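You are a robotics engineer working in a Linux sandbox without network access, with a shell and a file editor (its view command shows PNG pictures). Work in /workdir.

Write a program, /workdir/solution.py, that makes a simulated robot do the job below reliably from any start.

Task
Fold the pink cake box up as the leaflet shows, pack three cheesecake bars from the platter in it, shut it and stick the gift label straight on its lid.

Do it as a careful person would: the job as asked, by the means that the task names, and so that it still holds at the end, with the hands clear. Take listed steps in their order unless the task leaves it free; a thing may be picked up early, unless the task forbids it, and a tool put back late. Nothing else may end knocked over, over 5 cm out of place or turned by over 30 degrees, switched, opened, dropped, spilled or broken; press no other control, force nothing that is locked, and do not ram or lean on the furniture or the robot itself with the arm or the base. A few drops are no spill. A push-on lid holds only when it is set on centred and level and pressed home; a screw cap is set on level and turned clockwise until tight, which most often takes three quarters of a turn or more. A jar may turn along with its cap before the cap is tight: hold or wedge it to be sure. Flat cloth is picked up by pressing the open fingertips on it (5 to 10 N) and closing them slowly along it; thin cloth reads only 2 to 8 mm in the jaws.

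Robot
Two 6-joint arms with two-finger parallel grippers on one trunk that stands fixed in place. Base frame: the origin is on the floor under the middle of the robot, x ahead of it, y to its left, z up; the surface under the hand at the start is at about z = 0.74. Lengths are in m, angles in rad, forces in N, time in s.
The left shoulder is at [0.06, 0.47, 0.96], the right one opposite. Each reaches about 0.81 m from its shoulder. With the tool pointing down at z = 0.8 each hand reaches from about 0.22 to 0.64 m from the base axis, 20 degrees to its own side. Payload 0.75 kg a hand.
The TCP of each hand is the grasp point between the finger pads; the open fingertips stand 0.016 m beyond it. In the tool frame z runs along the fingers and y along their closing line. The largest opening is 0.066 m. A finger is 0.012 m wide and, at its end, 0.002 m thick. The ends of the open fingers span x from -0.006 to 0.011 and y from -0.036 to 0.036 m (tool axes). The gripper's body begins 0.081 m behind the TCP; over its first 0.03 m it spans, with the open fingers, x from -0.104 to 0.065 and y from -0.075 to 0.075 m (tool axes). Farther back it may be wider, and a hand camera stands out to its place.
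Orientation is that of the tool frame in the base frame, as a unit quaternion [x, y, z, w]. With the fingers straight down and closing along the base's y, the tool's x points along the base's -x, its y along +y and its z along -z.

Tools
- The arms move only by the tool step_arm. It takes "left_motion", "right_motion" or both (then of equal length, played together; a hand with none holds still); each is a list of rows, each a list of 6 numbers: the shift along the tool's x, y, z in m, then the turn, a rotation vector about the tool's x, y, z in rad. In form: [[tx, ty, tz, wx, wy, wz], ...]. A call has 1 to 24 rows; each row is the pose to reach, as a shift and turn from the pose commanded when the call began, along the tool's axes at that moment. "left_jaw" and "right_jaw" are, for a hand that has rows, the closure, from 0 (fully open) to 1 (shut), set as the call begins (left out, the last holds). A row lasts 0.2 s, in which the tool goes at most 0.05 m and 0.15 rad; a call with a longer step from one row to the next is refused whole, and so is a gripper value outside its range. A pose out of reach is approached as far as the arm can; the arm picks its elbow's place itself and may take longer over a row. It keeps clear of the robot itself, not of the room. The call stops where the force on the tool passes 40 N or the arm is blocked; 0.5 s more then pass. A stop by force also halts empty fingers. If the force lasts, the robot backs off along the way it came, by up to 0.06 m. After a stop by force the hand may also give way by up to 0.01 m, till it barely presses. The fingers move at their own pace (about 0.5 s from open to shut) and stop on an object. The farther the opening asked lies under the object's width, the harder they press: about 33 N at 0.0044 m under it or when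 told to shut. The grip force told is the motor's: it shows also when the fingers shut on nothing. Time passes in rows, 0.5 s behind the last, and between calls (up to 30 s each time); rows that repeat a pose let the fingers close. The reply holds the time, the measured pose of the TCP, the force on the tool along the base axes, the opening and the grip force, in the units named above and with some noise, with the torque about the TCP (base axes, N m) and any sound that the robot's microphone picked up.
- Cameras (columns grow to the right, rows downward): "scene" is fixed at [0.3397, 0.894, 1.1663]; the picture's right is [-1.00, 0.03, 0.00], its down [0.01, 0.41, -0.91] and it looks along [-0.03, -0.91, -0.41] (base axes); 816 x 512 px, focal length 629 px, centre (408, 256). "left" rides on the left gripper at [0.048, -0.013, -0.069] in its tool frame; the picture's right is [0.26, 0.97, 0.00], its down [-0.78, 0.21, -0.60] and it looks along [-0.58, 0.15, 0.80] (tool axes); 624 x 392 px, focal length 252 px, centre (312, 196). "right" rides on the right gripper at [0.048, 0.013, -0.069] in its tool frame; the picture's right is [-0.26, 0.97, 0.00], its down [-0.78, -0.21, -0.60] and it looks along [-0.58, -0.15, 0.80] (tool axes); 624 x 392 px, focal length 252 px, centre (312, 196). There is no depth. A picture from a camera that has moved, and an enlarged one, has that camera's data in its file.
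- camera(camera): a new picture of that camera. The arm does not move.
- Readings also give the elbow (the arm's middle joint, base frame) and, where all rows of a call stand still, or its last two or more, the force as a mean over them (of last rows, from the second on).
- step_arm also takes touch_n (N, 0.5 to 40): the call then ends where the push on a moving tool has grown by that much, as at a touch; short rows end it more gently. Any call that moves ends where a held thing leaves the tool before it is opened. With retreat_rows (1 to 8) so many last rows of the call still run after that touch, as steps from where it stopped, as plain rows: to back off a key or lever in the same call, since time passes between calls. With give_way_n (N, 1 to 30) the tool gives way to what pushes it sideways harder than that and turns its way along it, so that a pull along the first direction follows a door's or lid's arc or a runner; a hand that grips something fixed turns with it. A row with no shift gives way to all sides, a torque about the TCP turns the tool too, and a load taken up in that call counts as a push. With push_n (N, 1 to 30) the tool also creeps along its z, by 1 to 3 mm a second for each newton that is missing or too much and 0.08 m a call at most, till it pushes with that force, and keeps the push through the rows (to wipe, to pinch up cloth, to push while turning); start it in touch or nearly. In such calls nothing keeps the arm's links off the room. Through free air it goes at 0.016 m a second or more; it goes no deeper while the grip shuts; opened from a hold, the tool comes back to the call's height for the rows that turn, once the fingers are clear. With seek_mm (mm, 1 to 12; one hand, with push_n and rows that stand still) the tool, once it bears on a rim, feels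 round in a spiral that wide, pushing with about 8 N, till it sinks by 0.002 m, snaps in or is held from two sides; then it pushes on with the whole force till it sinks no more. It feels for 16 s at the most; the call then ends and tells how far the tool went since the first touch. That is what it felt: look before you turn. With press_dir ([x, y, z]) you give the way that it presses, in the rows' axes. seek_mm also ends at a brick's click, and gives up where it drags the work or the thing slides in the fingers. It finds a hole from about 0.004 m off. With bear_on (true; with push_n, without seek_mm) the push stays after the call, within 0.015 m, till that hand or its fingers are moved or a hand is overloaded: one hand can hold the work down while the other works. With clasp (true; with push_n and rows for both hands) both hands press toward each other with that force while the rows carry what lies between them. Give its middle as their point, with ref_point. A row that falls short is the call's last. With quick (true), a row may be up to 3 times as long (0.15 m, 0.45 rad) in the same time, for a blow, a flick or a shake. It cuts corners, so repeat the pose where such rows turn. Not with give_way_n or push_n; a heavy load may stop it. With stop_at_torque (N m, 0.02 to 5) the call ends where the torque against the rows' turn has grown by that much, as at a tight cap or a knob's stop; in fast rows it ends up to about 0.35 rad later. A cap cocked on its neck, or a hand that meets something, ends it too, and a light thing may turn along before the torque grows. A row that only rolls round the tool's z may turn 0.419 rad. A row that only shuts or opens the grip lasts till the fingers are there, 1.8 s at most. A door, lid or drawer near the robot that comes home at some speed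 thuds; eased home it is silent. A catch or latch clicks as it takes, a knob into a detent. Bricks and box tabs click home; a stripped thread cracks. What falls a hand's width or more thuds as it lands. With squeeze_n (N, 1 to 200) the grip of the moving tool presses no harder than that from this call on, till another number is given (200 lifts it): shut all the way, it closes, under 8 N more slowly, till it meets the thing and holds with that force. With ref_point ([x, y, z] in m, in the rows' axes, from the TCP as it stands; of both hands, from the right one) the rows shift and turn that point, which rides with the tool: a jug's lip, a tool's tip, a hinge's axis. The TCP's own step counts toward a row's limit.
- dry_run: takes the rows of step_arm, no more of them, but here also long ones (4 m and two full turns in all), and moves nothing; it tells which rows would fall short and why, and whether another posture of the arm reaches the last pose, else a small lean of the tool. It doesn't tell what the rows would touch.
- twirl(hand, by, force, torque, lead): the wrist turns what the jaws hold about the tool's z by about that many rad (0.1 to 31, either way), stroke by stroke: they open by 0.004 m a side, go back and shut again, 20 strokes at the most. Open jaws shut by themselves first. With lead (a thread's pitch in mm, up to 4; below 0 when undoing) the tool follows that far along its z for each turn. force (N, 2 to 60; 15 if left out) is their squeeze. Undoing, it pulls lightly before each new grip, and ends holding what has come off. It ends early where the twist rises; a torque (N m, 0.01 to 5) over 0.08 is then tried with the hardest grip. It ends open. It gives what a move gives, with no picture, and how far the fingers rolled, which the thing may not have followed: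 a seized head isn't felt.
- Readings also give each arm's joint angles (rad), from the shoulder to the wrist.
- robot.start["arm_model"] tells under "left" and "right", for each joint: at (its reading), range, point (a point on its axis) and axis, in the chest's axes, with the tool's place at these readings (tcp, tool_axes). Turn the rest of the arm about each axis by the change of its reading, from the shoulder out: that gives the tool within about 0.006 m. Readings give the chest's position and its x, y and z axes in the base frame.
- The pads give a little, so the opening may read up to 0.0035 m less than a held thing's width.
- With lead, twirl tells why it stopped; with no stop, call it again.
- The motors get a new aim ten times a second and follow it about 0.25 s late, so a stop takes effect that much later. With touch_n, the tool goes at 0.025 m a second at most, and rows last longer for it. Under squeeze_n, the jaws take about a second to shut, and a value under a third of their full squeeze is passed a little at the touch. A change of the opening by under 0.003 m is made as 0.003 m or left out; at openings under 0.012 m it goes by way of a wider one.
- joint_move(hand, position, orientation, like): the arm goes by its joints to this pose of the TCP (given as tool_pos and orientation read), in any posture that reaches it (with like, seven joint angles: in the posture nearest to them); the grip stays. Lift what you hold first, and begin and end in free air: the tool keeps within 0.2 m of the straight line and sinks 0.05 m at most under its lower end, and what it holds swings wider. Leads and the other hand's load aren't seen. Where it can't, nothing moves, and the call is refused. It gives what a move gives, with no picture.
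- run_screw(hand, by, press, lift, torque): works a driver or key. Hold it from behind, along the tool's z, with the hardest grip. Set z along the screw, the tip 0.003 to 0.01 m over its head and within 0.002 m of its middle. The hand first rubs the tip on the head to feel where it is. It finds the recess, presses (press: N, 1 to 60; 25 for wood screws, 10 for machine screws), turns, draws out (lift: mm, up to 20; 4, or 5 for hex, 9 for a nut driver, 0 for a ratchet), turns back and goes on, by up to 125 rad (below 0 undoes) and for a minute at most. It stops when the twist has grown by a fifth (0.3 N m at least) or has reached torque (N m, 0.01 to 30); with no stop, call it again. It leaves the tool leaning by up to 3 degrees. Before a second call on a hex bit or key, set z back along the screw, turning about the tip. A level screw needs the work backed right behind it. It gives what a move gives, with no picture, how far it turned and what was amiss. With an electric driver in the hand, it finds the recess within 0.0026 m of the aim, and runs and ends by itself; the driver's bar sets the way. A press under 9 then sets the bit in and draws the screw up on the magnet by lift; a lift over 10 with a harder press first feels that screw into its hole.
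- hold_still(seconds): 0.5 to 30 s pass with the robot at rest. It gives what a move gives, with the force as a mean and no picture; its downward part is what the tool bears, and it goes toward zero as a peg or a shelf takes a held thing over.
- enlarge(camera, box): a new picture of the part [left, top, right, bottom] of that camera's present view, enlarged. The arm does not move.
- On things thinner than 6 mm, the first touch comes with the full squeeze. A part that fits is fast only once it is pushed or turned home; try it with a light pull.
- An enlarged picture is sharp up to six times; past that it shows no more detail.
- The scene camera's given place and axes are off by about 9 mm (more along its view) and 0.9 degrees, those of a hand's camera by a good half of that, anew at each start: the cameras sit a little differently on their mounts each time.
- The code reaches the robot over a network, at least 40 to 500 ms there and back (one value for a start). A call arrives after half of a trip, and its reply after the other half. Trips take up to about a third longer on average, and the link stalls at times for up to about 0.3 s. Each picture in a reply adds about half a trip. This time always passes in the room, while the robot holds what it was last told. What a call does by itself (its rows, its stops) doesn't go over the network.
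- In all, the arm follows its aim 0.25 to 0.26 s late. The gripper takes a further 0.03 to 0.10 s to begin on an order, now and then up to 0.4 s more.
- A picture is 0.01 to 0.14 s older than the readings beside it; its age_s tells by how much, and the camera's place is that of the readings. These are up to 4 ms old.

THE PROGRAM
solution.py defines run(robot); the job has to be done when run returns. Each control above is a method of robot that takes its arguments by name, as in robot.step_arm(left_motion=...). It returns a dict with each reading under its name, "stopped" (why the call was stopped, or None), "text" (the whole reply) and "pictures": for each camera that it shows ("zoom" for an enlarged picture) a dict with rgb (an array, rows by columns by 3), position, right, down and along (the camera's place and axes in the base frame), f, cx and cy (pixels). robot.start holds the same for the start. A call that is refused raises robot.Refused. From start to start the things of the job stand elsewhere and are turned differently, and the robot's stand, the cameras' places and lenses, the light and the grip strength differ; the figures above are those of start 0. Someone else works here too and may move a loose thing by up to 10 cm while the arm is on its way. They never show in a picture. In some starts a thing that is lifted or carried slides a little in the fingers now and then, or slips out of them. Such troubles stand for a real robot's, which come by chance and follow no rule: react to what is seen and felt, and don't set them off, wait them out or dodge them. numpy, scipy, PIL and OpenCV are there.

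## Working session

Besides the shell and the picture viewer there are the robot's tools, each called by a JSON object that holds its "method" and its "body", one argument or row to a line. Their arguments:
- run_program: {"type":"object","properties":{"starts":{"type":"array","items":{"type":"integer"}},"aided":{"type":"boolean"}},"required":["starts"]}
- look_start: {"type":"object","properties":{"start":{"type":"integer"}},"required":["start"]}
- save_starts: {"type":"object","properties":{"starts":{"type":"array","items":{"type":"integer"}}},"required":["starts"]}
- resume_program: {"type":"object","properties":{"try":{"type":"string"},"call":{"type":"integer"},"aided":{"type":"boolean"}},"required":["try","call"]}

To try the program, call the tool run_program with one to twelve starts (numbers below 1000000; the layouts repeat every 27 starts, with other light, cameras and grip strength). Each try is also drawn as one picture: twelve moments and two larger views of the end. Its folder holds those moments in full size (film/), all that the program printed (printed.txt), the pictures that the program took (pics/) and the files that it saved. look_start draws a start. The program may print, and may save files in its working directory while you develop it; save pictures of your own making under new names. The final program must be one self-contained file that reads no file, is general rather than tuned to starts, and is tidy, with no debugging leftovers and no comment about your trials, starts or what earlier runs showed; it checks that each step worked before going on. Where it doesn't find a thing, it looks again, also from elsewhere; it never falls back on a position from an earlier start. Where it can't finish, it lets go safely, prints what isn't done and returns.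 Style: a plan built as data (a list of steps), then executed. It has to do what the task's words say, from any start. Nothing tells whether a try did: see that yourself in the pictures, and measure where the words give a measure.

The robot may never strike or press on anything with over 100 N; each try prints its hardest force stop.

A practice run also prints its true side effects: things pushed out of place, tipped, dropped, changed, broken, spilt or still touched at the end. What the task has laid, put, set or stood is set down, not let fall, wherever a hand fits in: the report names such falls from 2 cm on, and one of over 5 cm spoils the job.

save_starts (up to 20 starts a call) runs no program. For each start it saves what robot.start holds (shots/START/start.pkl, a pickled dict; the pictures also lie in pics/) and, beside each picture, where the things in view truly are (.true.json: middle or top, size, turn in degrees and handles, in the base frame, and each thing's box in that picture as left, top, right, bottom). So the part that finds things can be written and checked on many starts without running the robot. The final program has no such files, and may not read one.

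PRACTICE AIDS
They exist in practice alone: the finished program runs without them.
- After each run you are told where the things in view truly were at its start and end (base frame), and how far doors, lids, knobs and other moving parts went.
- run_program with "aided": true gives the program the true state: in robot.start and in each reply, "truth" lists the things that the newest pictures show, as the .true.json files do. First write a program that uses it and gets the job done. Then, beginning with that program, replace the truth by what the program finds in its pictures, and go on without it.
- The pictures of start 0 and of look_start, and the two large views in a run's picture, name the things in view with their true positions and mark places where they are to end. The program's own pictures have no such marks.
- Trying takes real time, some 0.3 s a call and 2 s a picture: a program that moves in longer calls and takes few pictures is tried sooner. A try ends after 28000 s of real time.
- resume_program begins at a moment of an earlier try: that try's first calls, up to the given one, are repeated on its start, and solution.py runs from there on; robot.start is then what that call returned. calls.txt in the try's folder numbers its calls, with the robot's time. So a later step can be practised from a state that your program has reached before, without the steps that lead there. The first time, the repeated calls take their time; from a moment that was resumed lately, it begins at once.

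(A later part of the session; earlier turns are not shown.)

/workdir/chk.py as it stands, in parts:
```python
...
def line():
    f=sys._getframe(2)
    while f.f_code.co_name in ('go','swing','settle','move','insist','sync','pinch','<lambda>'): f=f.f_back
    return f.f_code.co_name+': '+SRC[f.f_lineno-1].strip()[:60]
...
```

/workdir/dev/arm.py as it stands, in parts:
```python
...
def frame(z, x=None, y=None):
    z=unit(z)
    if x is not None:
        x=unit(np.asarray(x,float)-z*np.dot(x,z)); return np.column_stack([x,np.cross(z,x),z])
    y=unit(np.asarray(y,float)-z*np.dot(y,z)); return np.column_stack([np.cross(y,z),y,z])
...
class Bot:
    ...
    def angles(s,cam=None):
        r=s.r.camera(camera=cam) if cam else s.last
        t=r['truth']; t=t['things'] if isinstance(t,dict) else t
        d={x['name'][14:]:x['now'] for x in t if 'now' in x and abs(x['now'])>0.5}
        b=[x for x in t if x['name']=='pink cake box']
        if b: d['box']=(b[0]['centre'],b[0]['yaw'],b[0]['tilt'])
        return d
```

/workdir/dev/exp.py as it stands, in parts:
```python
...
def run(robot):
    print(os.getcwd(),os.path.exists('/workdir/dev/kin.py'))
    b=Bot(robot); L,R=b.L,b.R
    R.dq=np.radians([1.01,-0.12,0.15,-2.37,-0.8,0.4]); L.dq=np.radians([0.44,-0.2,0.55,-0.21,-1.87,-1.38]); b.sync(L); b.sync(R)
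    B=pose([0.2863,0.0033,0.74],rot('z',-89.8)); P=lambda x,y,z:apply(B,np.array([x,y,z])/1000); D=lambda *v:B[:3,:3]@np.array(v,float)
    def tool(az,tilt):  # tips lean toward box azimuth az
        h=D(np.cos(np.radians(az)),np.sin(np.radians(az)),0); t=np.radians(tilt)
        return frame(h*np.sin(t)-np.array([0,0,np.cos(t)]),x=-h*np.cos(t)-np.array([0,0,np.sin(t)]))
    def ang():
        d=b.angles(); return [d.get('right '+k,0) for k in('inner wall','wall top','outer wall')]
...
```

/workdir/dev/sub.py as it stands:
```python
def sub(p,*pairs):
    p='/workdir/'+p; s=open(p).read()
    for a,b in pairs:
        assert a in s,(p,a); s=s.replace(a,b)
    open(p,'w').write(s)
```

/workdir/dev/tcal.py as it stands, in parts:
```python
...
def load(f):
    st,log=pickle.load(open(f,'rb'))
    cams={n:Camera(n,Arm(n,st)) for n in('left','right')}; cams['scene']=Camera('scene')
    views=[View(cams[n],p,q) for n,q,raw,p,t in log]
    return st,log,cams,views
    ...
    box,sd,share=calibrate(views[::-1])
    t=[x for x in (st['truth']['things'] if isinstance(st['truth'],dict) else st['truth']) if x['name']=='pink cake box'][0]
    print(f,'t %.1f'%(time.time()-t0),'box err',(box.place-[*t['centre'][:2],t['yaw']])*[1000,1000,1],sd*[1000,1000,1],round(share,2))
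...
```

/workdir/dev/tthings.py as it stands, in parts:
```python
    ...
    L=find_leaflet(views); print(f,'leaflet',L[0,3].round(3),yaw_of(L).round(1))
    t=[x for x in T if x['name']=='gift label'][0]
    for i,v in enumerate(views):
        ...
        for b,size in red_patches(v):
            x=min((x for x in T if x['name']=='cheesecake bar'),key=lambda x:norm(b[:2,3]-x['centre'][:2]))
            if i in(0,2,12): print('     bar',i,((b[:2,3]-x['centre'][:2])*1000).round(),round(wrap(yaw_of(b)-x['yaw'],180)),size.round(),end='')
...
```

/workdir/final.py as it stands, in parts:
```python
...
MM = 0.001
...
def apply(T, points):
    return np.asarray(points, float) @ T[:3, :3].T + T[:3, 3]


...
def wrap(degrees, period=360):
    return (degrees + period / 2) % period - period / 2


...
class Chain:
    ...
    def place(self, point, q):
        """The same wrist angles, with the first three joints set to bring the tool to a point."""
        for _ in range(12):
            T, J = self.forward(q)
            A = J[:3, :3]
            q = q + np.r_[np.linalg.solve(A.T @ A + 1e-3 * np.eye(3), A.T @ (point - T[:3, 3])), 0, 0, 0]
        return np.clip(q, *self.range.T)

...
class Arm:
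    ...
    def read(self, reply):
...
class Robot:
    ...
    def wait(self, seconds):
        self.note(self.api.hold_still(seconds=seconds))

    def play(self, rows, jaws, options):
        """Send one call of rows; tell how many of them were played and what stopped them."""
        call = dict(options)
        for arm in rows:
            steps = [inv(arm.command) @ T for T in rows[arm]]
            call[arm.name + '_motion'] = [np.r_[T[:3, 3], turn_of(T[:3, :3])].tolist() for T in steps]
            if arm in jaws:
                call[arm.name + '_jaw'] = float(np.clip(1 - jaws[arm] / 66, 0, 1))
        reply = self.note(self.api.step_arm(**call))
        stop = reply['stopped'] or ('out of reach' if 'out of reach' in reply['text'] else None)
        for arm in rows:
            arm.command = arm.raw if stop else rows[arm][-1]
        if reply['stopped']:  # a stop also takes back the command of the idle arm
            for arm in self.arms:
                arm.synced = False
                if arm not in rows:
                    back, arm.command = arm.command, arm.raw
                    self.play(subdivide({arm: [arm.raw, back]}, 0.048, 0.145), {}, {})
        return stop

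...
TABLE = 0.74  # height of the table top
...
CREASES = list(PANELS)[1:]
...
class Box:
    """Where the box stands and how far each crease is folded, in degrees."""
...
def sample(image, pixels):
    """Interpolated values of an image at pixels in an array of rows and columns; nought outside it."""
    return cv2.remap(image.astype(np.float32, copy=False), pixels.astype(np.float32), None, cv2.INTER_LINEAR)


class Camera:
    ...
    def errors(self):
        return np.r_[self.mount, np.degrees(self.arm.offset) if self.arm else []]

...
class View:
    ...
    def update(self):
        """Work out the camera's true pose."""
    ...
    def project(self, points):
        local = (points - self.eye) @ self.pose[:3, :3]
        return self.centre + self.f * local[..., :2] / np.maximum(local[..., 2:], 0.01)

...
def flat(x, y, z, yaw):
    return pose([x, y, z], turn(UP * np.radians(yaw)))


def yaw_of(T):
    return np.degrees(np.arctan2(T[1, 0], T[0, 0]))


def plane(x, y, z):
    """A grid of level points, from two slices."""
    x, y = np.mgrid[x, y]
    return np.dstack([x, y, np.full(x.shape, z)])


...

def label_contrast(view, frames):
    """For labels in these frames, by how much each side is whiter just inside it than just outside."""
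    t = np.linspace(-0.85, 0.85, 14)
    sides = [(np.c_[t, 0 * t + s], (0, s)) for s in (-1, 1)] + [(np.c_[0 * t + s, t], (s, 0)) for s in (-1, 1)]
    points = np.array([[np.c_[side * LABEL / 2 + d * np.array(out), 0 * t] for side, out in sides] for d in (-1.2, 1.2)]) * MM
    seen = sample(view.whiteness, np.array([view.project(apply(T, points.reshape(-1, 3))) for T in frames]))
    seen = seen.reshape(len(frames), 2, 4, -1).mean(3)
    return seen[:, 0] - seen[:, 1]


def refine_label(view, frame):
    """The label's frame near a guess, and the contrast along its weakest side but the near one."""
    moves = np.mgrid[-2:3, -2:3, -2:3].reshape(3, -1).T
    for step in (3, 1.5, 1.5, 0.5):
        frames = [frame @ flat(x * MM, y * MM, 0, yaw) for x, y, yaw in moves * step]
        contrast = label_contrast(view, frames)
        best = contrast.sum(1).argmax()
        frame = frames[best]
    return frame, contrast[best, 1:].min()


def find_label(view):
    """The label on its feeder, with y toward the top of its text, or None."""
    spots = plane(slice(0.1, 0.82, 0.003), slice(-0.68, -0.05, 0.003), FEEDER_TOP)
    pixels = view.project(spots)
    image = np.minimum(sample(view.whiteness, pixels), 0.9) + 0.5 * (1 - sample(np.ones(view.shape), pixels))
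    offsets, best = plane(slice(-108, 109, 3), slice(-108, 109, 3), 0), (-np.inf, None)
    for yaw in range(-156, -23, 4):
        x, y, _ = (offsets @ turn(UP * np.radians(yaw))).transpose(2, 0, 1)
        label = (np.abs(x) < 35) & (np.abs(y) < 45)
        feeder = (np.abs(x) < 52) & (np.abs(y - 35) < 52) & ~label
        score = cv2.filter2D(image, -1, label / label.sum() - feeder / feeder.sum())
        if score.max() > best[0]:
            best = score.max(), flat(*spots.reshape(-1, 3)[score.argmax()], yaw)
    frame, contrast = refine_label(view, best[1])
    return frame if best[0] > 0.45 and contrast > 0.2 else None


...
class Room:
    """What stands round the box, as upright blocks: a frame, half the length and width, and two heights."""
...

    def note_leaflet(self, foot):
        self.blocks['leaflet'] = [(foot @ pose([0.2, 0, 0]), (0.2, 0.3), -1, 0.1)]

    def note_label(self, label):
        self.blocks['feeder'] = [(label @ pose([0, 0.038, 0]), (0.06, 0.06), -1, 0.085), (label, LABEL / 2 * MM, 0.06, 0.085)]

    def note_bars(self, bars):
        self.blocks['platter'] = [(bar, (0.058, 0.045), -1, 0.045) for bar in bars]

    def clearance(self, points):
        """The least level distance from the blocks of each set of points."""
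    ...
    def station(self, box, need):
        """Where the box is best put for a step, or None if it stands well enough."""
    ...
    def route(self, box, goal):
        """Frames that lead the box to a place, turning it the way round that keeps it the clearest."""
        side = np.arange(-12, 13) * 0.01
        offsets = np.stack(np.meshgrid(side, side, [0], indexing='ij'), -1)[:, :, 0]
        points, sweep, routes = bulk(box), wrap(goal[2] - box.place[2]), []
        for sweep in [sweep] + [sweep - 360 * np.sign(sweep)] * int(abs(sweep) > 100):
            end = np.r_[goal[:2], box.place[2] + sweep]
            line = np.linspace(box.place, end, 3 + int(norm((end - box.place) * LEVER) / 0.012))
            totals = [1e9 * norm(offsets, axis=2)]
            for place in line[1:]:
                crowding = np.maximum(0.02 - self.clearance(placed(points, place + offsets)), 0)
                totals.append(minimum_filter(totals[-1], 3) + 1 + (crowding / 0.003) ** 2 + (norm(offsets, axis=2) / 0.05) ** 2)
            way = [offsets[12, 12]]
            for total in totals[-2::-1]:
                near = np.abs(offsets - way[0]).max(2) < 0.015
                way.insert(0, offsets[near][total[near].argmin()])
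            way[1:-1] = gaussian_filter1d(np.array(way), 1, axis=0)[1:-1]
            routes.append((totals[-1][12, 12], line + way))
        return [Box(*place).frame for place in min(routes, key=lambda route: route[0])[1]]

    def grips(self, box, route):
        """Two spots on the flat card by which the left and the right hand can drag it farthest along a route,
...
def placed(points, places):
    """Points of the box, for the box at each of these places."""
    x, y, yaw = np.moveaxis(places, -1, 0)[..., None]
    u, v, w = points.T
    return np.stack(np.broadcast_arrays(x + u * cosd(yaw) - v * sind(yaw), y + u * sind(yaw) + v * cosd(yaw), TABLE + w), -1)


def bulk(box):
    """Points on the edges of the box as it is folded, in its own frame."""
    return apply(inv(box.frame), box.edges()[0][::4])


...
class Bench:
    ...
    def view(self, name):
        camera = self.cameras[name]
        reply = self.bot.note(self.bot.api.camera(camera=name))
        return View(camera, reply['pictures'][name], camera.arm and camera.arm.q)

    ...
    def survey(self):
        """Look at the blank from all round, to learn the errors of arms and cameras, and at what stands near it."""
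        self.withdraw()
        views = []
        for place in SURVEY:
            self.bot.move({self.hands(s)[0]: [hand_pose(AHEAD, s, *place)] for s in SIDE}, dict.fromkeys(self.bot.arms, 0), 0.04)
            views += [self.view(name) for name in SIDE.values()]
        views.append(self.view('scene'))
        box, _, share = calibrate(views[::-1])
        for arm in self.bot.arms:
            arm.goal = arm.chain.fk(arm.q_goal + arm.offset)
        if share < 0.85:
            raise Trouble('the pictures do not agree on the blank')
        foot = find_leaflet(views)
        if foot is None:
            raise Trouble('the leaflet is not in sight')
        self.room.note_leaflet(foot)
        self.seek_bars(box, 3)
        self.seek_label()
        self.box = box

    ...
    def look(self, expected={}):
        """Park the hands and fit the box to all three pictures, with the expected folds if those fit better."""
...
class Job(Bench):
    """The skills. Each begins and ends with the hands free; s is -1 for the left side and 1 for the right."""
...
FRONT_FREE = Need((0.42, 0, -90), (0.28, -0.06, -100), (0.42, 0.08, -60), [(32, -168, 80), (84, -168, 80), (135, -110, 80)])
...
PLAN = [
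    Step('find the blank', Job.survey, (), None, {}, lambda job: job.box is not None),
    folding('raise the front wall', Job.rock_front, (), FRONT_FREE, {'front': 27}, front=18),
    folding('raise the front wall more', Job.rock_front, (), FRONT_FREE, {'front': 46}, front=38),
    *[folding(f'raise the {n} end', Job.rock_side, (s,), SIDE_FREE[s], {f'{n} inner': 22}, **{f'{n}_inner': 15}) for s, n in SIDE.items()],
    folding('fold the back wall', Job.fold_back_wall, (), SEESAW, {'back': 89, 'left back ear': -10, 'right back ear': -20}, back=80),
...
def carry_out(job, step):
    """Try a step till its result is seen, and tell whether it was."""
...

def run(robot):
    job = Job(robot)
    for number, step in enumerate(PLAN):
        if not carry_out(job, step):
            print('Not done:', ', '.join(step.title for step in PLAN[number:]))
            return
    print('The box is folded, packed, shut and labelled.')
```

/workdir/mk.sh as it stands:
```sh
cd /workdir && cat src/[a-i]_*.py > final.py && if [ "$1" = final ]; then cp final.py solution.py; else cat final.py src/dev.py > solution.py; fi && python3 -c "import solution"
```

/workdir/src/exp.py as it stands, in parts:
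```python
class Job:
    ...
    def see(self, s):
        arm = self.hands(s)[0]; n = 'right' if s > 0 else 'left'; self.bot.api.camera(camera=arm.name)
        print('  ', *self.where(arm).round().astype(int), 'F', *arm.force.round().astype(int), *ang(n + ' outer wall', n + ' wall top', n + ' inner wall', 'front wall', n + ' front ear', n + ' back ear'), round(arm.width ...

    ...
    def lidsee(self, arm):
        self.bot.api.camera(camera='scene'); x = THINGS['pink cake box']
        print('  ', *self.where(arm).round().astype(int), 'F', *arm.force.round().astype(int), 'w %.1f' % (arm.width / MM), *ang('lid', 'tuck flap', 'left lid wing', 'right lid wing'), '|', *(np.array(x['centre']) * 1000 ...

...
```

```bash
cd /workdir; cat > src/dev.py <<'EOF'

# ---------------- dev harness
import pickle, os, glob, sys, time, traceback
np.set_printoptions(suppress=True, legacy='1.25', linewidth=200)
exec(open('/workdir/devcfg.py').read())
TR = {}; THINGS = {}; N = [0]; LOG = open('log.txt', 'w', buffering=1)
def log(*a): print(*a, file=LOG)
def both(*a): print(*a); log(*a)
def tname(n): return n[14:].replace(' wall top', ' top').replace(' wall', '').replace(' lid wing', ' wing').replace(' flap', '')
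def soak(r):
    t = r.get('truth')
    if t is None: return
    t = t['things'] if isinstance(t, dict) else t
    THINGS['bars'] = [x for x in t if x['name'] == 'cheesecake bar'] or THINGS.get('bars')
    for x in t:
        THINGS[x['name']] = x
        if 'now' in x and x['name'].startswith('pink'): TR[tname(x['name'])] = x['now']
def where():
    f = sys._getframe(2); names = []
    while f and len(names) < 2:
        if f.f_code.co_name not in ('go', 'swing', 'settle', 'move', 'insist', 'sync', 'play', 'wait', '<lambda>', '<listcomp>', 'view', 'g'): names.append(f'{f.f_code.co_name}:{f.f_lineno}')
        f = f.f_back
    return '<'.join(names)
class Proxy:
    def __init__(s, r): s._r = r; s.start = r.start; s.Refused = r.Refused; soak(r.start); s.job = None; s.time = 0; s.pending = None
    def __getattr__(s, k):
        f = getattr(s._r, k)
        def g(**kw):
            N[0] += 1; r = f(**kw); soak(r); s.__dict__['last'] = r
            if 'time_s' in r: s.__dict__['time'] = r['time_s']
            m = [l[:200] for l in r.get('text', '').split('\n') if l.strip() and not re.match('(left_|right_|chest |time_s|truth|picture|Picture|scene|left:|right:|left joints allow|right joints allow)', l)]
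            j = s.job; o = ''
            if j and j.box and k in ('step_arm', 'hold_still'):
                for a in j.bot.arms:
                    if a.name + '_motion' in kw or k == 'hold_still' and a.push.any():
                        a.read(r); o += f' {a.name[0].upper()}{j.where(a).round(1)} F{(a.force @ j.box.frame[:3, :3]).round().astype(int)} w{a.width / MM:.1f}'
            log(f'  {N[0]} {k[:4]} {where()}{o}', *(m[:3] if k != 'camera' else [kw['camera']]))
            if PEEK and k in ('step_arm', 'hold_still') and any(p in where() for p in PEEK):
                N[0] += 1; soak(s._r.camera(camera='scene')); log('      ', state())
            return r
        return g
SHORT = lambda k: ''.join(w[0] for w in k.split()).upper() if k != 'lid' else 'lid'
def state():
    b = THINGS.get('pink cake box')
    return ' '.join(f'{SHORT(k)}={TR[k]:.0f}' for k in CREASES if abs(TR.get(k, 0)) > 1.5) + (f" | {b['centre'][0]:.3f} {b['centre'][1]:.3f} {b['yaw']:.0f} tilt {b['tilt']}" if b else '')
def versus(box):
    b = THINGS.get('pink cake box')
    if not b: return ' '.join(f'{SHORT(k)}={v:.0f}' for k, v in box.angles.items() if abs(v) > 4) + f' | {box.place.round(3)}'
    d = (box.place - [*b['centre'][:2], b['yaw']]) * [1000, 1000, 1]; d[2] = wrap(d[2])
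    return f'err {d.round(1)} ' + ' '.join(f'{SHORT(k)}{box.angles[k] - TR[k]:+.0f}' for k in CREASES if k in TR and abs(box.angles[k] - TR[k]) > 4)
LAST = {}
_fit = fit
def fit(*a, **k):
    r = _fit(*a, **k); LAST['share'] = r[2]; return r
def spy(cls, name, after):
    f = getattr(cls, name)
    def g(self, *a, **k):
        t = time.process_time()
        try: r = None; r = f(self, *a, **k); return r
        finally: after(self, r, time.process_time() - t, *a)
    setattr(cls, name, g)
def saw(job, r, t, *a):
    log(f'LOOK {N[0]} share {LAST["share"]:.2f} cpu {t:.1f}', versus(job.box), '||', state())
    pickle.dump((job.box.place, job.box.angles, job.folds, a, dict(TR), THINGS.get('pink cake box'), {n: (c.errors(), c.white) for n, c in job.cameras.items()}, [a.q for a in job.bot.arms]), open(f'look{N[0]:04d}.pkl', 'wb'))
spy(Bench, 'look', saw)
spy(Bench, 'seek_label', lambda job, r, t: log('LABEL', r is not None and (r[:2, 3].round(3), round(yaw_of(r), 1)), [THINGS.get('gift label', {}).get(k) for k in ('centre', 'yaw')]))
spy(Bench, 'seek_bars', lambda job, r, t, *a: log('BARS', r and [(b[:2, 3].round(3), round(yaw_of(b))) for b in r], [(b['centre'], b['yaw']) for b in THINGS.get('bars') or []]))
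spy(Room, 'note_leaflet', lambda room, r, t, f: log('LEAFLET', f[0, 3].round(3), round(yaw_of(f))))
spy(Room, 'station', lambda room, r, t, *a: r is not None and log('STATION', a[0].place.round(3), '->', r.round(3)))
spy(Room, 'grips', lambda room, r, t, *a: log('GRIPS', r[0][:, :2].round().tolist(), r[1], 'of', len(a[1])))
def key(r): return '/workdir/ck/%.2f_%.4f_%.4f.pkl' % (r['time_s'], r['left_tool_pos'][0], r['right_tool_pos'][0])
class Pick(pickle.Pickler):
    def persistent_id(s, o): return 'api' if isinstance(o, Proxy) else 'view' if isinstance(o, View) else None
def checkpoint(job, i):
    api = job.bot.api; job.bot.wait(0.5)
    Pick(open(key(api.last), 'wb')).dump((i, N[0], job, THINGS, TR))
    log(f'== call {N[0]} t={api.time:.0f} next {i}:{PLAN[i].title if i < len(PLAN) else "end"} | {state()}')
def run(robot):
    api = Proxy(robot); first = 0; t0 = time.time()
    if robot.start['time_s'] > 0.2:
        num = lambda f: np.array(list(map(float, os.path.basename(f)[:-4].split('_'))))
        c = min(glob.glob('/workdir/ck/*.pkl'), key=lambda f: np.abs(num(f) - num(key(robot.start))) @ (1, 1000, 1000))
        u = pickle.Unpickler(open(c, 'rb')); u.persistent_load = lambda k: api if k == 'api' else None
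        u.find_class = None
        class U(pickle.Unpickler):
            def persistent_load(s, k): return api if k == 'api' else None
        first, N[0], job, th, tr = U(open(c, 'rb')).load(); log('resume', c, key(robot.start))
        THINGS.update(th); TR.update(tr); soak(robot.start); api.job = job
        for a in job.bot.arms: a.read(robot.start)
        job.look()
    else:
        job = api.job = Job(api)
    for i, step in enumerate(PLAN):
        if i < first: continue
        if i > first: checkpoint(job, i)
        if i >= STOP or time.time() - t0 > LIMIT: break
        if not carry_out(job, step): both('FAILED', i, step.title); break
    else: i = len(PLAN); checkpoint(job, i)
    both(f'END step {i} t={api.time:.0f} real {time.time() - t0:.0f} |', state())
EOF
python3 - <<'EOF'
s=open('/workdir/src/dev.py').read()
# pickle plain dicts of the objects, since classes defined under runpy cannot be found again by name
s=s.replace("""class Pick(pickle.Pickler):
    def persistent_id(s, o): return 'api' if isinstance(o, Proxy) else 'view' if isinstance(o, View) else None
""","""class Pick(pickle.Pickler):
    def persistent_id(s, o):
        if isinstance(o, Proxy): return 'api'
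        if isinstance(o, View): return 'view'
        if isinstance(o, type) and globals().get(o.__name__) is o and o.__module__ == Job.__module__: return 'class ' + o.__name__
""").replace("""        u = pickle.Unpickler(open(c, 'rb')); u.persistent_load = lambda k: api if k == 'api' else None
        u.find_class = None
""","").replace("return api if k == 'api' else None","return api if k == 'api' else None if k == 'view' else globals()[k[6:]]")
s=s.replace("def run(robot):\n","_print = print\ndef print(*a, **k):\n    _print(*a, **k)\n    if 'file' not in k: _print('PRINT', *a, file=LOG)\ndef run(robot):\n").replace("def both(*a): print(*a); log(*a)","def both(*a): print(*a)")
open('/workdir/src/dev.py','w').write(s)
EOF
echo "STOP = 5; LIMIT = 3000; PEEK = []" > devcfg.py
cat >> src/e_things.py <<'EOF'
EOF
python3 - <<'EOF'
import sys; sys.path.insert(0,'/workdir/dev')
from sub import sub
sub('src/e_things.py',('''def label_contrast(view, frames):
    """For labels in these frames, by how much each side is whiter just inside it than just outside."""''','''def label_contrast(view, image, frames, inner, outer):
    """For labels in these frames, by how much an image falls on each side between two distances (mm) from the edge."""'''),
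("for d in (-1.2, 1.2)]","for d in (inner, outer)]"),("sample(view.whiteness, np.array([view.project(apply(T","sample(image, np.array([view.project(apply(T"),
('''"""The label's frame near a guess, and the contrast along its weakest side but the near one."""''','''"""The label's frame near a guess, or None unless its white edge and its red border show all round."""'''),
("label_contrast(view, frames)\n","label_contrast(view, view.whiteness, frames, -1.2, 1.2)\n"),
("    return frame, contrast[best, 1:].min()\n","    border = label_contrast(view, view.blush, [frame], -4.2, -8.5)\n    return frame if border.min() > 0.008 and contrast[best, 1:].min() > 0.2 else None\n"),
("    frame, contrast = refine_label(view, best[1])\n    return frame if best[0] > 0.45 and contrast > 0.2 else None","    return refine_label(view, best[1]) if best[0] > 0.45 else None"))
EOF
rm -f ck/*; sh mk.sh; rm -f log.txt; python3 - <<'EOF'
import time
from final import *
r=Room(); r.note_leaflet(flat(0.65,0,TABLE,3)); r.note_label(flat(0.426,-0.362,0.815,-67)); r.note_bars([flat(0.336+d*0.058,0.481+d*0.052,TABLE,-48) for d in(-1,0,1)])
b=Box(0.498,0.003,109)
for k in range(6):
    t=time.time(); g=r.station(b,FRONT_FREE); t1=time.time()
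    if g is None: break
    route=r.route(b,g); t2=time.time(); sp,n=r.grips(b,route); print(g,len(route),sp[:,:2].tolist(),n,[round(x,1) for x in(t1-t,t2-t1,time.time()-t2)],min(r.clearance(apply(T,bulk(b))) for T in route).round(3))
    b=Box(*route[n-1][:2,3],yaw_of(route[n-1])); print('  ',b.place)
EOF
```

```text
[  0.33833333   0.         -75.        ] 50 [[120.0, 90.0], [-135.0, 15.0]] 23 [0.4, 11.3, 0.4] 0.01
   [ 3.99903776e-01 -1.30656451e-03  2.63877551e+01]
[  0.33833333   0.         -75.        ] 28 [[-60.0, 165.0], [30.0, -90.0]] 26 [0.3, 11.6, 0.3] 0.02
   [ 3.42894107e-01 -9.67825560e-05 -6.74897959e+01]
```

```bash
cd /workdir; python3 - <<'EOF'
import sys; sys.path.insert(0,'/workdir/dev')
from sub import sub
sub('src/f_room.py',("""        points, sweep, routes =""","""        gaps = self.clearance(plane(slice(-0.2, 1, 0.005), slice(-0.8, 0.8, 0.005), TABLE)[:, :, None])
        points, sweep, routes ="""),
("""                crowding = np.maximum(0.02 - self.clearance(placed(points, place + offsets)), 0)
""","""                cells = (placed(points, place + offsets.reshape(-1, 3))[..., 1::-1] + (0.8, 0.2)) / 0.005
                crowding = np.maximum(0.02 - sample(gaps, cells).min(1), 0).reshape(totals[0].shape)
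"""))
EOF
sh mk.sh; rm -f log.txt; python3 - <<'EOF'
import time
from final import *
r=Room(); r.note_leaflet(flat(0.65,0,TABLE,3)); r.note_label(flat(0.426,-0.362,0.815,-67)); r.note_bars([flat(0.336+d*0.058,0.481+d*0.052,TABLE,-48) for d in(-1,0,1)])
b=Box(0.498,0.003,109)
for k in range(6):
    t=time.time(); g=r.station(b,FRONT_FREE); t1=time.time()
    if g is None: break
    route=r.route(b,g); t2=time.time(); sp,n=r.grips(b,route); print(g,len(route),sp[:,:2].tolist(),n,[round(x,1) for x in(t1-t,t2-t1,time.time()-t2)],min(r.clearance(apply(T,bulk(b))) for T in route).round(3))
    b=Box(*route[n-1][:2,3],yaw_of(route[n-1])); print('  ',b.place)
EOF
```

```text
[  0.33833333   0.         -75.        ] 50 [[120.0, 90.0], [-135.0, 15.0]] 23 [0.5, 1.4, 0.3] 0.01
   [ 3.99903776e-01 -1.30656451e-03  2.63877551e+01]
[  0.33833333   0.         -75.        ] 28 [[-60.0, 165.0], [30.0, -90.0]] 26 [0.3, 1.4, 0.3] 0.02
   [ 3.42894107e-01 -9.67825560e-05 -6.74897959e+01]
```

{"method": "run_program", "body": {
  "starts": [0,2,4,9],
  "aided": true
}}

```text
start 0: the program crashed; ended at 8 s after 8 calls; force stops 0; side effects: none; picture: runs/075_start0/film.png
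truly, at the start (base frame, m): pink cake box middle [0.252, -0.017, 0.741], turned -99.0 degrees; cheesecake bar middle [0.346, 0.375, 0.758], turned 53.0 degrees; pink cake box inside top [0.255, -0.018, 0.743], turned -99.0 degrees; cheesecake bar middle [0.282, 0.42, 0.758], turned 57.0 degrees; cheesecake bar middle [0.41, 0.33, 0.758], turned 58.0 degrees; gift label middle [0.427, -0.271, 0.815], turned -99.0 degrees; platter middle [0.346, 0.375, 0.743], turned 55.0 degrees; pink cake box left inner wall middle [0.281, 0.175, 0.741], turned to 0.0 degrees (shut 90.0, open 0.0); pink cake box back wall middle [0.339, -0.031, 0.741], turned to -0.0 degrees (shut 90.0, open 0.0); pink cake box left wall top middle [0.276, 0.141, 0.741], turned to 0.0 degrees (shut 90.0, open 0.0); pink cake box right back ear middle [0.319, -0.144, 0.741], turned to 0.0 degrees (shut 90.0, open 0.0); pink cake box right outer wall middle [0.232, -0.14, 0.741], turned to -0.0 degrees (shut 90.0, open 0.0); pink cake box front wall middle [0.165, -0.003, 0.741], turned to -0.0 degrees (shut 90.0, open 0.0); pink cake box lid middle [0.424, -0.044, 0.741], turned to -0.0 degrees (shut 90.0, open 0.0); pink cake box left outer wall middle [0.271, 0.107, 0.741], turned to -0.0 degrees (shut 90.0, open 0.0); pink cake box right wall top middle [0.227, -0.175, 0.741], turned to 0.0 degrees (shut 90.0, open 0.0)
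truly, at the end (base frame, m): pink cake box middle [0.252, -0.017, 0.741], turned -99.0 degrees; cheesecake bar middle [0.346, 0.375, 0.758], turned 53.0 degrees; pink cake box inside top [0.255, -0.018, 0.743], turned -99.0 degrees; cheesecake bar middle [0.282, 0.42, 0.758], turned 57.0 degrees; cheesecake bar middle [0.41, 0.33, 0.758], turned 58.0 degrees; gift label middle [0.427, -0.271, 0.815], turned -99.0 degrees; platter middle [0.346, 0.375, 0.743], turned 55.0 degrees; pink cake box right inner wall middle [0.222, -0.209, 0.741], turned to 0.0 degrees (shut 90.0, open 0.0); label feeder middle [0.465, -0.277, 0.777], turned -99.0 degrees; pink cake box left inner wall middle [0.281, 0.175, 0.741], turned to 0.0 degrees (shut 90.0, open 0.0); pink cake box right wall top middle [0.227, -0.175, 0.741], turned to 0.0 degrees (shut 90.0, open 0.0); pink cake box right back ear middle [0.319, -0.144, 0.741], turned to 0.0 degrees (shut 90.0, open 0.0); pink cake box left wall top middle [0.276, 0.141, 0.741], turned to 0.0 degrees (shut 90.0, open 0.0); pink cake box right outer wall middle [0.232, -0.14, 0.741], turned to -0.0 degrees (shut 90.0, open 0.0); pink cake box right lid wing middle [0.408, -0.148, 0.741], turned to 0.0 degrees (shut 90.0, open 0.0); pink cake box left outer wall middle [0.271, 0.107, 0.741], turned to -0.0 degrees (shut 90.0, open 0.0)
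truly, parts that move: pink cake box left inner wall turns from 90 (shut) to 0 (open) degrees: 0 at the start, 0 to 0 on the way, 0 at the end; pink cake box back wall turns from 90 (shut) to 0 (open) degrees: -0 at the start, -0 to -0 on the way, -0 at the end; pink cake box left wall top turns from 90 (shut) to 0 (open) degrees: 0 at the start, 0 to 0 on the way, 0 at the end; pink cake box right back ear turns from 90 (shut) to 0 (open) degrees: 0 at the start, 0 to 0 on the way, 0 at the end; pink cake box right outer wall turns from 90 (shut) to 0 (open) degrees: -0 at the start, -0 to -0 on the way, -0 at the end; pink cake box front wall turns from 90 (shut) to 0 (open) degrees: -0 at the start, -0 to -0 on the way, -0 at the end; pink cake box lid turns from 90 (shut) to 0 (open) degrees: -0 at the start, -0 to -0 on the way, -0 at the end; pink cake box left outer wall turns from 90 (shut) to 0 (open) degrees: -0 at the start, -0 to -0 on the way, -0 at the end
Traceback (most recent call last):
  File "solution.py", line 1609, in run
    if not carry_out(job, step): both('FAILED', i, step.title); break
           ~~~~~~~~~^^^^^^^^^^^
  File "solution.py", line 1489, in carry_out
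    step.skill(job, *step.args)
    ~~~~~~~~~~^^^^^^^^^^^^^^^^^
  File "solution.py", line 900, in survey
    views += [self.view(name) for name in SIDE.values()]
              ~~~~~~~~~^^^^^^
  File "solution.py", line 873, in view
    reply = self.bot.note(self.bot.api.camera(camera=name))
  File "solution.py", line 224, in note
    arm.read(reply)
    ~~~~~~~~^^^^^^^
  File "solution.py", line 160, in read
    self.raw = pose(get('tool_pos'), Rotation.from_quat(get('orientation')).as_matrix())
                    ~~~^^^^^^^^^^^^
  File "solution.py", line 159, in <lambda>
    get = lambda key: np.array(reply[f'{self.name}_{key}'])
                               ~~~~~^^^^^^^^^^^^^^^^^^^^^^
KeyError: 'left_tool_pos'

start 2: the program crashed; ended at 14 s after 10 calls; force stops 0; side effects: none; picture: runs/075_start2/film.png
truly, at the start (base frame, m): pink cake box middle [0.498, 0.003, 0.741], turned 109.0 degrees; cheesecake bar middle [0.336, 0.481, 0.758], turned -50.0 degrees; pink cake box inside top [0.494, 0.002, 0.743], turned 109.0 degrees; cheesecake bar middle [0.278, 0.428, 0.758], turned -45.0 degrees; cheesecake bar middle [0.394, 0.533, 0.758], turned -46.0 degrees; gift label middle [0.426, -0.362, 0.815], turned -67.0 degrees; label feeder middle [0.461, -0.347, 0.777], turned -67.0 degrees; platter middle [0.336, 0.481, 0.743], turned -48.0 degrees; pink cake box right inner wall middle [0.434, 0.186, 0.741], turned to 0.0 degrees (shut 90.0, open 0.0); lid middle [0.729, -0.445, 0.866], turned -20.0 degrees; pink cake box right wall top middle [0.445, 0.154, 0.741], turned to 0.0 degrees (shut 90.0, open 0.0); pink cake box right outer wall middle [0.457, 0.121, 0.741], turned to -0.0 degrees (shut 90.0, open 0.0); stoneware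 jar middle [0.729, -0.445, 0.801], turned -20.0 degrees; pink cake box right back ear middle [0.378, 0.083, 0.741], turned to 0.0 degrees (shut 90.0, open 0.0); pink cake box right front ear middle [0.542, 0.14, 0.741], turned to -0.0 degrees (shut 90.0, open 0.0); pink cake box right lid wing middle [0.298, 0.044, 0.741], turned to 0.0 degrees (shut 90.0, open 0.0)
truly, at the end (base frame, m): pink cake box middle [0.498, 0.003, 0.741], turned 109.0 degrees; cheesecake bar middle [0.336, 0.481, 0.758], turned -50.0 degrees; pink cake box inside top [0.494, 0.002, 0.743], turned 109.0 degrees; cheesecake bar middle [0.278, 0.428, 0.758], turned -45.0 degrees; cheesecake bar middle [0.394, 0.533, 0.758], turned -46.0 degrees; gift label middle [0.426, -0.362, 0.815], turned -67.0 degrees; label feeder middle [0.461, -0.347, 0.777], turned -67.0 degrees; pink cake box left lid wing middle [0.368, -0.154, 0.741], turned to 0.0 degrees (shut 90.0, open 0.0); pink cake box right inner wall middle [0.434, 0.186, 0.741], turned to 0.0 degrees (shut 90.0, open 0.0); platter middle [0.336, 0.481, 0.743], turned -48.0 degrees; pink cake box right wall top middle [0.445, 0.154, 0.741], turned to 0.0 degrees (shut 90.0, open 0.0); pink cake box tuck flap middle [0.256, -0.082, 0.741], turned to -0.0 degrees (shut 90.0, open 0.0); pink cake box left back ear middle [0.455, -0.134, 0.741], turned to 0.0 degrees (shut 90.0, open 0.0); pink cake box right back ear middle [0.378, 0.083, 0.741], turned to 0.0 degrees (shut 90.0, open 0.0); pink cake box right outer wall middle [0.457, 0.121, 0.741], turned to -0.0 degrees (shut 90.0, open 0.0); pink cake box lid middle [0.334, -0.055, 0.741], turned to -0.0 degrees (shut 90.0, open 0.0)
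truly, parts that move: pink cake box right inner wall turns from 90 (shut) to 0 (open) degrees: 0 at the start, 0 to 0 on the way, 0 at the end; pink cake box right wall top turns from 90 (shut) to 0 (open) degrees: 0 at the start, 0 to 0 on the way, 0 at the end; pink cake box right outer wall turns from 90 (shut) to 0 (open) degrees: -0 at the start, -0 to -0 on the way, -0 at the end; pink cake box right back ear turns from 90 (shut) to 0 (open) degrees: 0 at the start, 0 to 0 on the way, 0 at the end; pink cake box right front ear turns from 90 (shut) to 0 (open) degrees: -0 at the start, -0 to -0 on the way, -0 at the end; pink cake box right lid wing turns from 90 (shut) to 0 (open) degrees: 0 at the start, 0 to 0 on the way, 0 at the end; pink cake box left lid wing turns from 90 (shut) to 0 (open) degrees: 0 at the start, 0 to 0 on the way, 0 at the end; pink cake box tuck flap turns from 90 (shut) to 0 (open) degrees: -0 at the start, -0 to -0 on the way, -0 at the end
Traceback (most recent call last):
  File "solution.py", line 1609, in run
    if not carry_out(job, step): both('FAILED', i, step.title); break
           ~~~~~~~~~^^^^^^^^^^^
  File "solution.py", line 1489, in carry_out
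    step.skill(job, *step.args)
    ~~~~~~~~~~^^^^^^^^^^^^^^^^^
  File "solution.py", line 900, in survey
    views += [self.view(name) for name in SIDE.values()]
              ~~~~~~~~~^^^^^^
  File "solution.py", line 873, in view
    reply = self.bot.note(self.bot.api.camera(camera=name))
  File "solution.py", line 224, in note
    arm.read(reply)
    ~~~~~~~~^^^^^^^
  File "solution.py", line 160, in read
    self.raw = pose(get('tool_pos'), Rotation.from_quat(get('orientation')).as_matrix())
                    ~~~^^^^^^^^^^^^
  File "solution.py", line 159, in <lambda>
    get = lambda key: np.array(reply[f'{self.name}_{key}'])
                               ~~~~~^^^^^^^^^^^^^^^^^^^^^^
KeyError: 'left_tool_pos'

start 4: the program crashed; ended at 9 s after 8 calls; force stops 0; side effects: none; picture: runs/075_start4/film.png
truly, at the start (base frame, m): pink cake box middle [0.392, 0.091, 0.741], turned 64.0 degrees; cheesecake bar middle [0.376, 0.536, 0.758], turned 158.0 degrees; pink cake box inside top [0.389, 0.093, 0.743], turned 64.0 degrees; cheesecake bar middle [0.343, 0.466, 0.758], turned 153.0 degrees; cheesecake bar middle [0.309, 0.395, 0.758], turned 157.0 degrees; gift label middle [0.482, -0.27, 0.815], turned -87.0 degrees; pink cake box left back ear middle [0.264, 0.025, 0.741], turned to 0.0 degrees (shut 90.0, open 0.0); pink cake box left outer wall middle [0.338, -0.022, 0.741], turned to -0.0 degrees (shut 90.0, open 0.0); pink cake box back wall middle [0.313, 0.129, 0.741], turned to -0.0 degrees (shut 90.0, open 0.0); pink cake box left wall top middle [0.323, -0.053, 0.741], turned to 0.0 degrees (shut 90.0, open 0.0); pink cake box left lid wing middle [0.189, 0.072, 0.741], turned to 0.0 degrees (shut 90.0, open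 0.0); pink cake box left inner wall middle [0.308, -0.084, 0.741], turned to 0.0 degrees (shut 90.0, open 0.0); pink cake box lid middle [0.235, 0.167, 0.741], turned to -0.0 degrees (shut 90.0, open 0.0); pink cake box left front ear middle [0.421, -0.05, 0.741], turned to -0.0 degrees (shut 90.0, open 0.0); pink cake box front wall middle [0.471, 0.053, 0.741], turned to 0.0 degrees (shut 90.0, open 0.0); pink cake box tuck flap middle [0.161, 0.202, 0.741], turned to -0.0 degrees (shut 90.0, open 0.0)
truly, at the end (base frame, m): pink cake box middle [0.392, 0.091, 0.741], turned 64.0 degrees; cheesecake bar middle [0.376, 0.536, 0.758], turned 158.0 degrees; pink cake box inside top [0.389, 0.093, 0.743], turned 64.0 degrees; cheesecake bar middle [0.343, 0.466, 0.758], turned 153.0 degrees; cheesecake bar middle [0.309, 0.395, 0.758], turned 157.0 degrees; gift label middle [0.482, -0.27, 0.815], turned -87.0 degrees; pink cake box right lid wing middle [0.281, 0.262, 0.741], turned to 0.0 degrees (shut 90.0, open 0.0); pink cake box right back ear middle [0.364, 0.232, 0.741], turned to 0.0 degrees (shut 90.0, open 0.0); pink cake box lid middle [0.235, 0.167, 0.741], turned to -0.0 degrees (shut 90.0, open 0.0); pink cake box tuck flap middle [0.161, 0.202, 0.741], turned to -0.0 degrees (shut 90.0, open 0.0); pink cake box back wall middle [0.313, 0.129, 0.741], turned to -0.0 degrees (shut 90.0, open 0.0); platter middle [0.343, 0.466, 0.743], turned 155.0 degrees; pink cake box right outer wall middle [0.447, 0.203, 0.741], turned to -0.0 degrees (shut 90.0, open 0.0); pink cake box right wall top middle [0.462, 0.235, 0.741], turned to 0.0 degrees (shut 90.0, open 0.0); pink cake box right inner wall middle [0.477, 0.266, 0.741], turned to 0.0 degrees (shut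 90.0, open 0.0); label feeder middle [0.519, -0.268, 0.777], turned -87.0 degrees
truly, parts that move: pink cake box left back ear turns from 90 (shut) to 0 (open) degrees: 0 at the start, 0 to 0 on the way, 0 at the end; pink cake box left outer wall turns from 90 (shut) to 0 (open) degrees: -0 at the start, -0 to -0 on the way, -0 at the end; pink cake box back wall turns from 90 (shut) to 0 (open) degrees: -0 at the start, -0 to -0 on the way, -0 at the end; pink cake box left wall top turns from 90 (shut) to 0 (open) degrees: 0 at the start, 0 to 0 on the way, 0 at the end; pink cake box left lid wing turns from 90 (shut) to 0 (open) degrees: 0 at the start, 0 to 0 on the way, 0 at the end; pink cake box left inner wall turns from 90 (shut) to 0 (open) degrees: 0 at the start, 0 to 0 on the way, 0 at the end; pink cake box lid turns from 90 (shut) to 0 (open) degrees: -0 at the start, -0 to -0 on the way, -0 at the end; pink cake box left front ear turns from 90 (shut) to 0 (open) degrees: -0 at the start, -0 to -0 on the way, -0 at the end
Traceback (most recent call last):
  File "solution.py", line 1609, in run
    if not carry_out(job, step): both('FAILED', i, step.title); break
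           ~~~~~~~~~^^^^^^^^^^^
  File "solution.py", line 1489, in carry_out
    step.skill(job, *step.args)
    ~~~~~~~~~~^^^^^^^^^^^^^^^^^
  File "solution.py", line 900, in survey
    views += [self.view(name) for name in SIDE.values()]
              ~~~~~~~~~^^^^^^
  File "solution.py", line 873, in view
    reply = self.bot.note(self.bot.api.camera(camera=name))
  File "solution.py", line 224, in note
    arm.read(reply)
    ~~~~~~~~^^^^^^^
  File "solution.py", line 160, in read
    self.raw = pose(get('tool_pos'), Rotation.from_quat(get('orientation')).as_matrix())
                    ~~~^^^^^^^^^^^^
  File "solution.py", line 159, in <lambda>
    get = lambda key: np.array(reply[f'{self.name}_{key}'])
                               ~~~~~^^^^^^^^^^^^^^^^^^^^^^
KeyError: 'left_tool_pos'

start 9: the program crashed; ended at 9 s after 8 calls; force stops 0; side effects: none; picture: runs/075_start9/film.png
truly, at the start (base frame, m): pink cake box middle [0.336, 0.188, 0.741], turned -120.0 degrees; cheesecake bar middle [0.443, 0.608, 0.758], turned 154.0 degrees; pink cake box inside top [0.339, 0.186, 0.743], turned -120.0 degrees; cheesecake bar middle [0.368, 0.471, 0.758], turned 153.0 degrees; cheesecake bar middle [0.406, 0.54, 0.758], turned 149.0 degrees; gift label middle [0.431, -0.289, 0.815], turned -83.0 degrees; pink cake box right wall top middle [0.255, 0.05, 0.741], turned to 0.0 degrees (shut 90.0, open 0.0); pink cake box right outer wall middle [0.273, 0.08, 0.741], turned to -0.0 degrees (shut 90.0, open 0.0); pink cake box right inner wall middle [0.238, 0.02, 0.741], turned to 0.0 degrees (shut 90.0, open 0.0); pink cake box right back ear middle [0.352, 0.045, 0.741], turned to 0.0 degrees (shut 90.0, open 0.0); pink cake box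 right front ear middle [0.203, 0.132, 0.741], turned to -0.0 degrees (shut 90.0, open 0.0); pink cake box right lid wing middle [0.433, 0.008, 0.741], turned to 0.0 degrees (shut 90.0, open 0.0); pink cake box back wall middle [0.412, 0.143, 0.741], turned to -0.0 degrees (shut 90.0, open 0.0); pink cake box front wall middle [0.26, 0.232, 0.741], turned to 0.0 degrees (shut 90.0, open 0.0); pink cake box lid middle [0.486, 0.099, 0.741], turned to -0.0 degrees (shut 90.0, open 0.0); pink cake box left front ear middle [0.319, 0.331, 0.741], turned to -0.0 degrees (shut 90.0, open 0.0)
truly, at the end (base frame, m): pink cake box middle [0.336, 0.188, 0.741], turned -120.0 degrees; cheesecake bar middle [0.443, 0.608, 0.758], turned 154.0 degrees; pink cake box inside top [0.339, 0.186, 0.743], turned -120.0 degrees; cheesecake bar middle [0.368, 0.471, 0.758], turned 153.0 degrees; cheesecake bar middle [0.406, 0.54, 0.758], turned 149.0 degrees; gift label middle [0.431, -0.289, 0.815], turned -83.0 degrees; pink cake box left front ear middle [0.319, 0.331, 0.741], turned to -0.0 degrees (shut 90.0, open 0.0); pink cake box front wall middle [0.26, 0.232, 0.741], turned to 0.0 degrees (shut 90.0, open 0.0); pink cake box left outer wall middle [0.399, 0.295, 0.741], turned to -0.0 degrees (shut 90.0, open 0.0); label feeder middle [0.468, -0.284, 0.777], turned -83.0 degrees; pink cake box left wall top middle [0.417, 0.326, 0.741], turned to 0.0 degrees (shut 90.0, open 0.0); pink cake box left inner wall middle [0.434, 0.355, 0.741], turned to 0.0 degrees (shut 90.0, open 0.0); pink cake box right front ear middle [0.203, 0.132, 0.741], turned to -0.0 degrees (shut 90.0, open 0.0); pink cake box left back ear middle [0.469, 0.243, 0.741], turned to 0.0 degrees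 (shut 90.0, open 0.0); pink cake box back wall middle [0.412, 0.143, 0.741], turned to -0.0 degrees (shut 90.0, open 0.0); pink cake box right outer wall middle [0.273, 0.08, 0.741], turned to -0.0 degrees (shut 90.0, open 0.0)
truly, parts that move: pink cake box right wall top turns from 90 (shut) to 0 (open) degrees: 0 at the start, 0 to 0 on the way, 0 at the end; pink cake box right outer wall turns from 90 (shut) to 0 (open) degrees: -0 at the start, -0 to -0 on the way, -0 at the end; pink cake box right inner wall turns from 90 (shut) to 0 (open) degrees: 0 at the start, 0 to 0 on the way, 0 at the end; pink cake box right back ear turns from 90 (shut) to 0 (open) degrees: 0 at the start, 0 to 0 on the way, 0 at the end; pink cake box right front ear turns from 90 (shut) to 0 (open) degrees: -0 at the start, -0 to -0 on the way, -0 at the end; pink cake box right lid wing turns from 90 (shut) to 0 (open) degrees: 0 at the start, 0 to 0 on the way, 0 at the end; pink cake box back wall turns from 90 (shut) to 0 (open) degrees: -0 at the start, -0 to -0 on the way, -0 at the end; pink cake box front wall turns from 90 (shut) to 0 (open) degrees: 0 at the start, 0 to 0 on the way, 0 at the end
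Traceback (most recent call last):
  File "solution.py", line 1609, in run
    if not carry_out(job, step): both('FAILED', i, step.title); break
           ~~~~~~~~~^^^^^^^^^^^
  File "solution.py", line 1489, in carry_out
    step.skill(job, *step.args)
    ~~~~~~~~~~^^^^^^^^^^^^^^^^^
  File "solution.py", line 900, in survey
    views += [self.view(name) for name in SIDE.values()]
              ~~~~~~~~~^^^^^^
  File "solution.py", line 873, in view
    reply = self.bot.note(self.bot.api.camera(camera=name))
  File "solution.py", line 224, in note
    arm.read(reply)
    ~~~~~~~~^^^^^^^
  File "solution.py", line 160, in read
    self.raw = pose(get('tool_pos'), Rotation.from_quat(get('orientation')).as_matrix())
                    ~~~^^^^^^^^^^^^
  File "solution.py", line 159, in <lambda>
    get = lambda key: np.array(reply[f'{self.name}_{key}'])
                               ~~~~~^^^^^^^^^^^^^^^^^^^^^^
KeyError: 'left_tool_pos'
```

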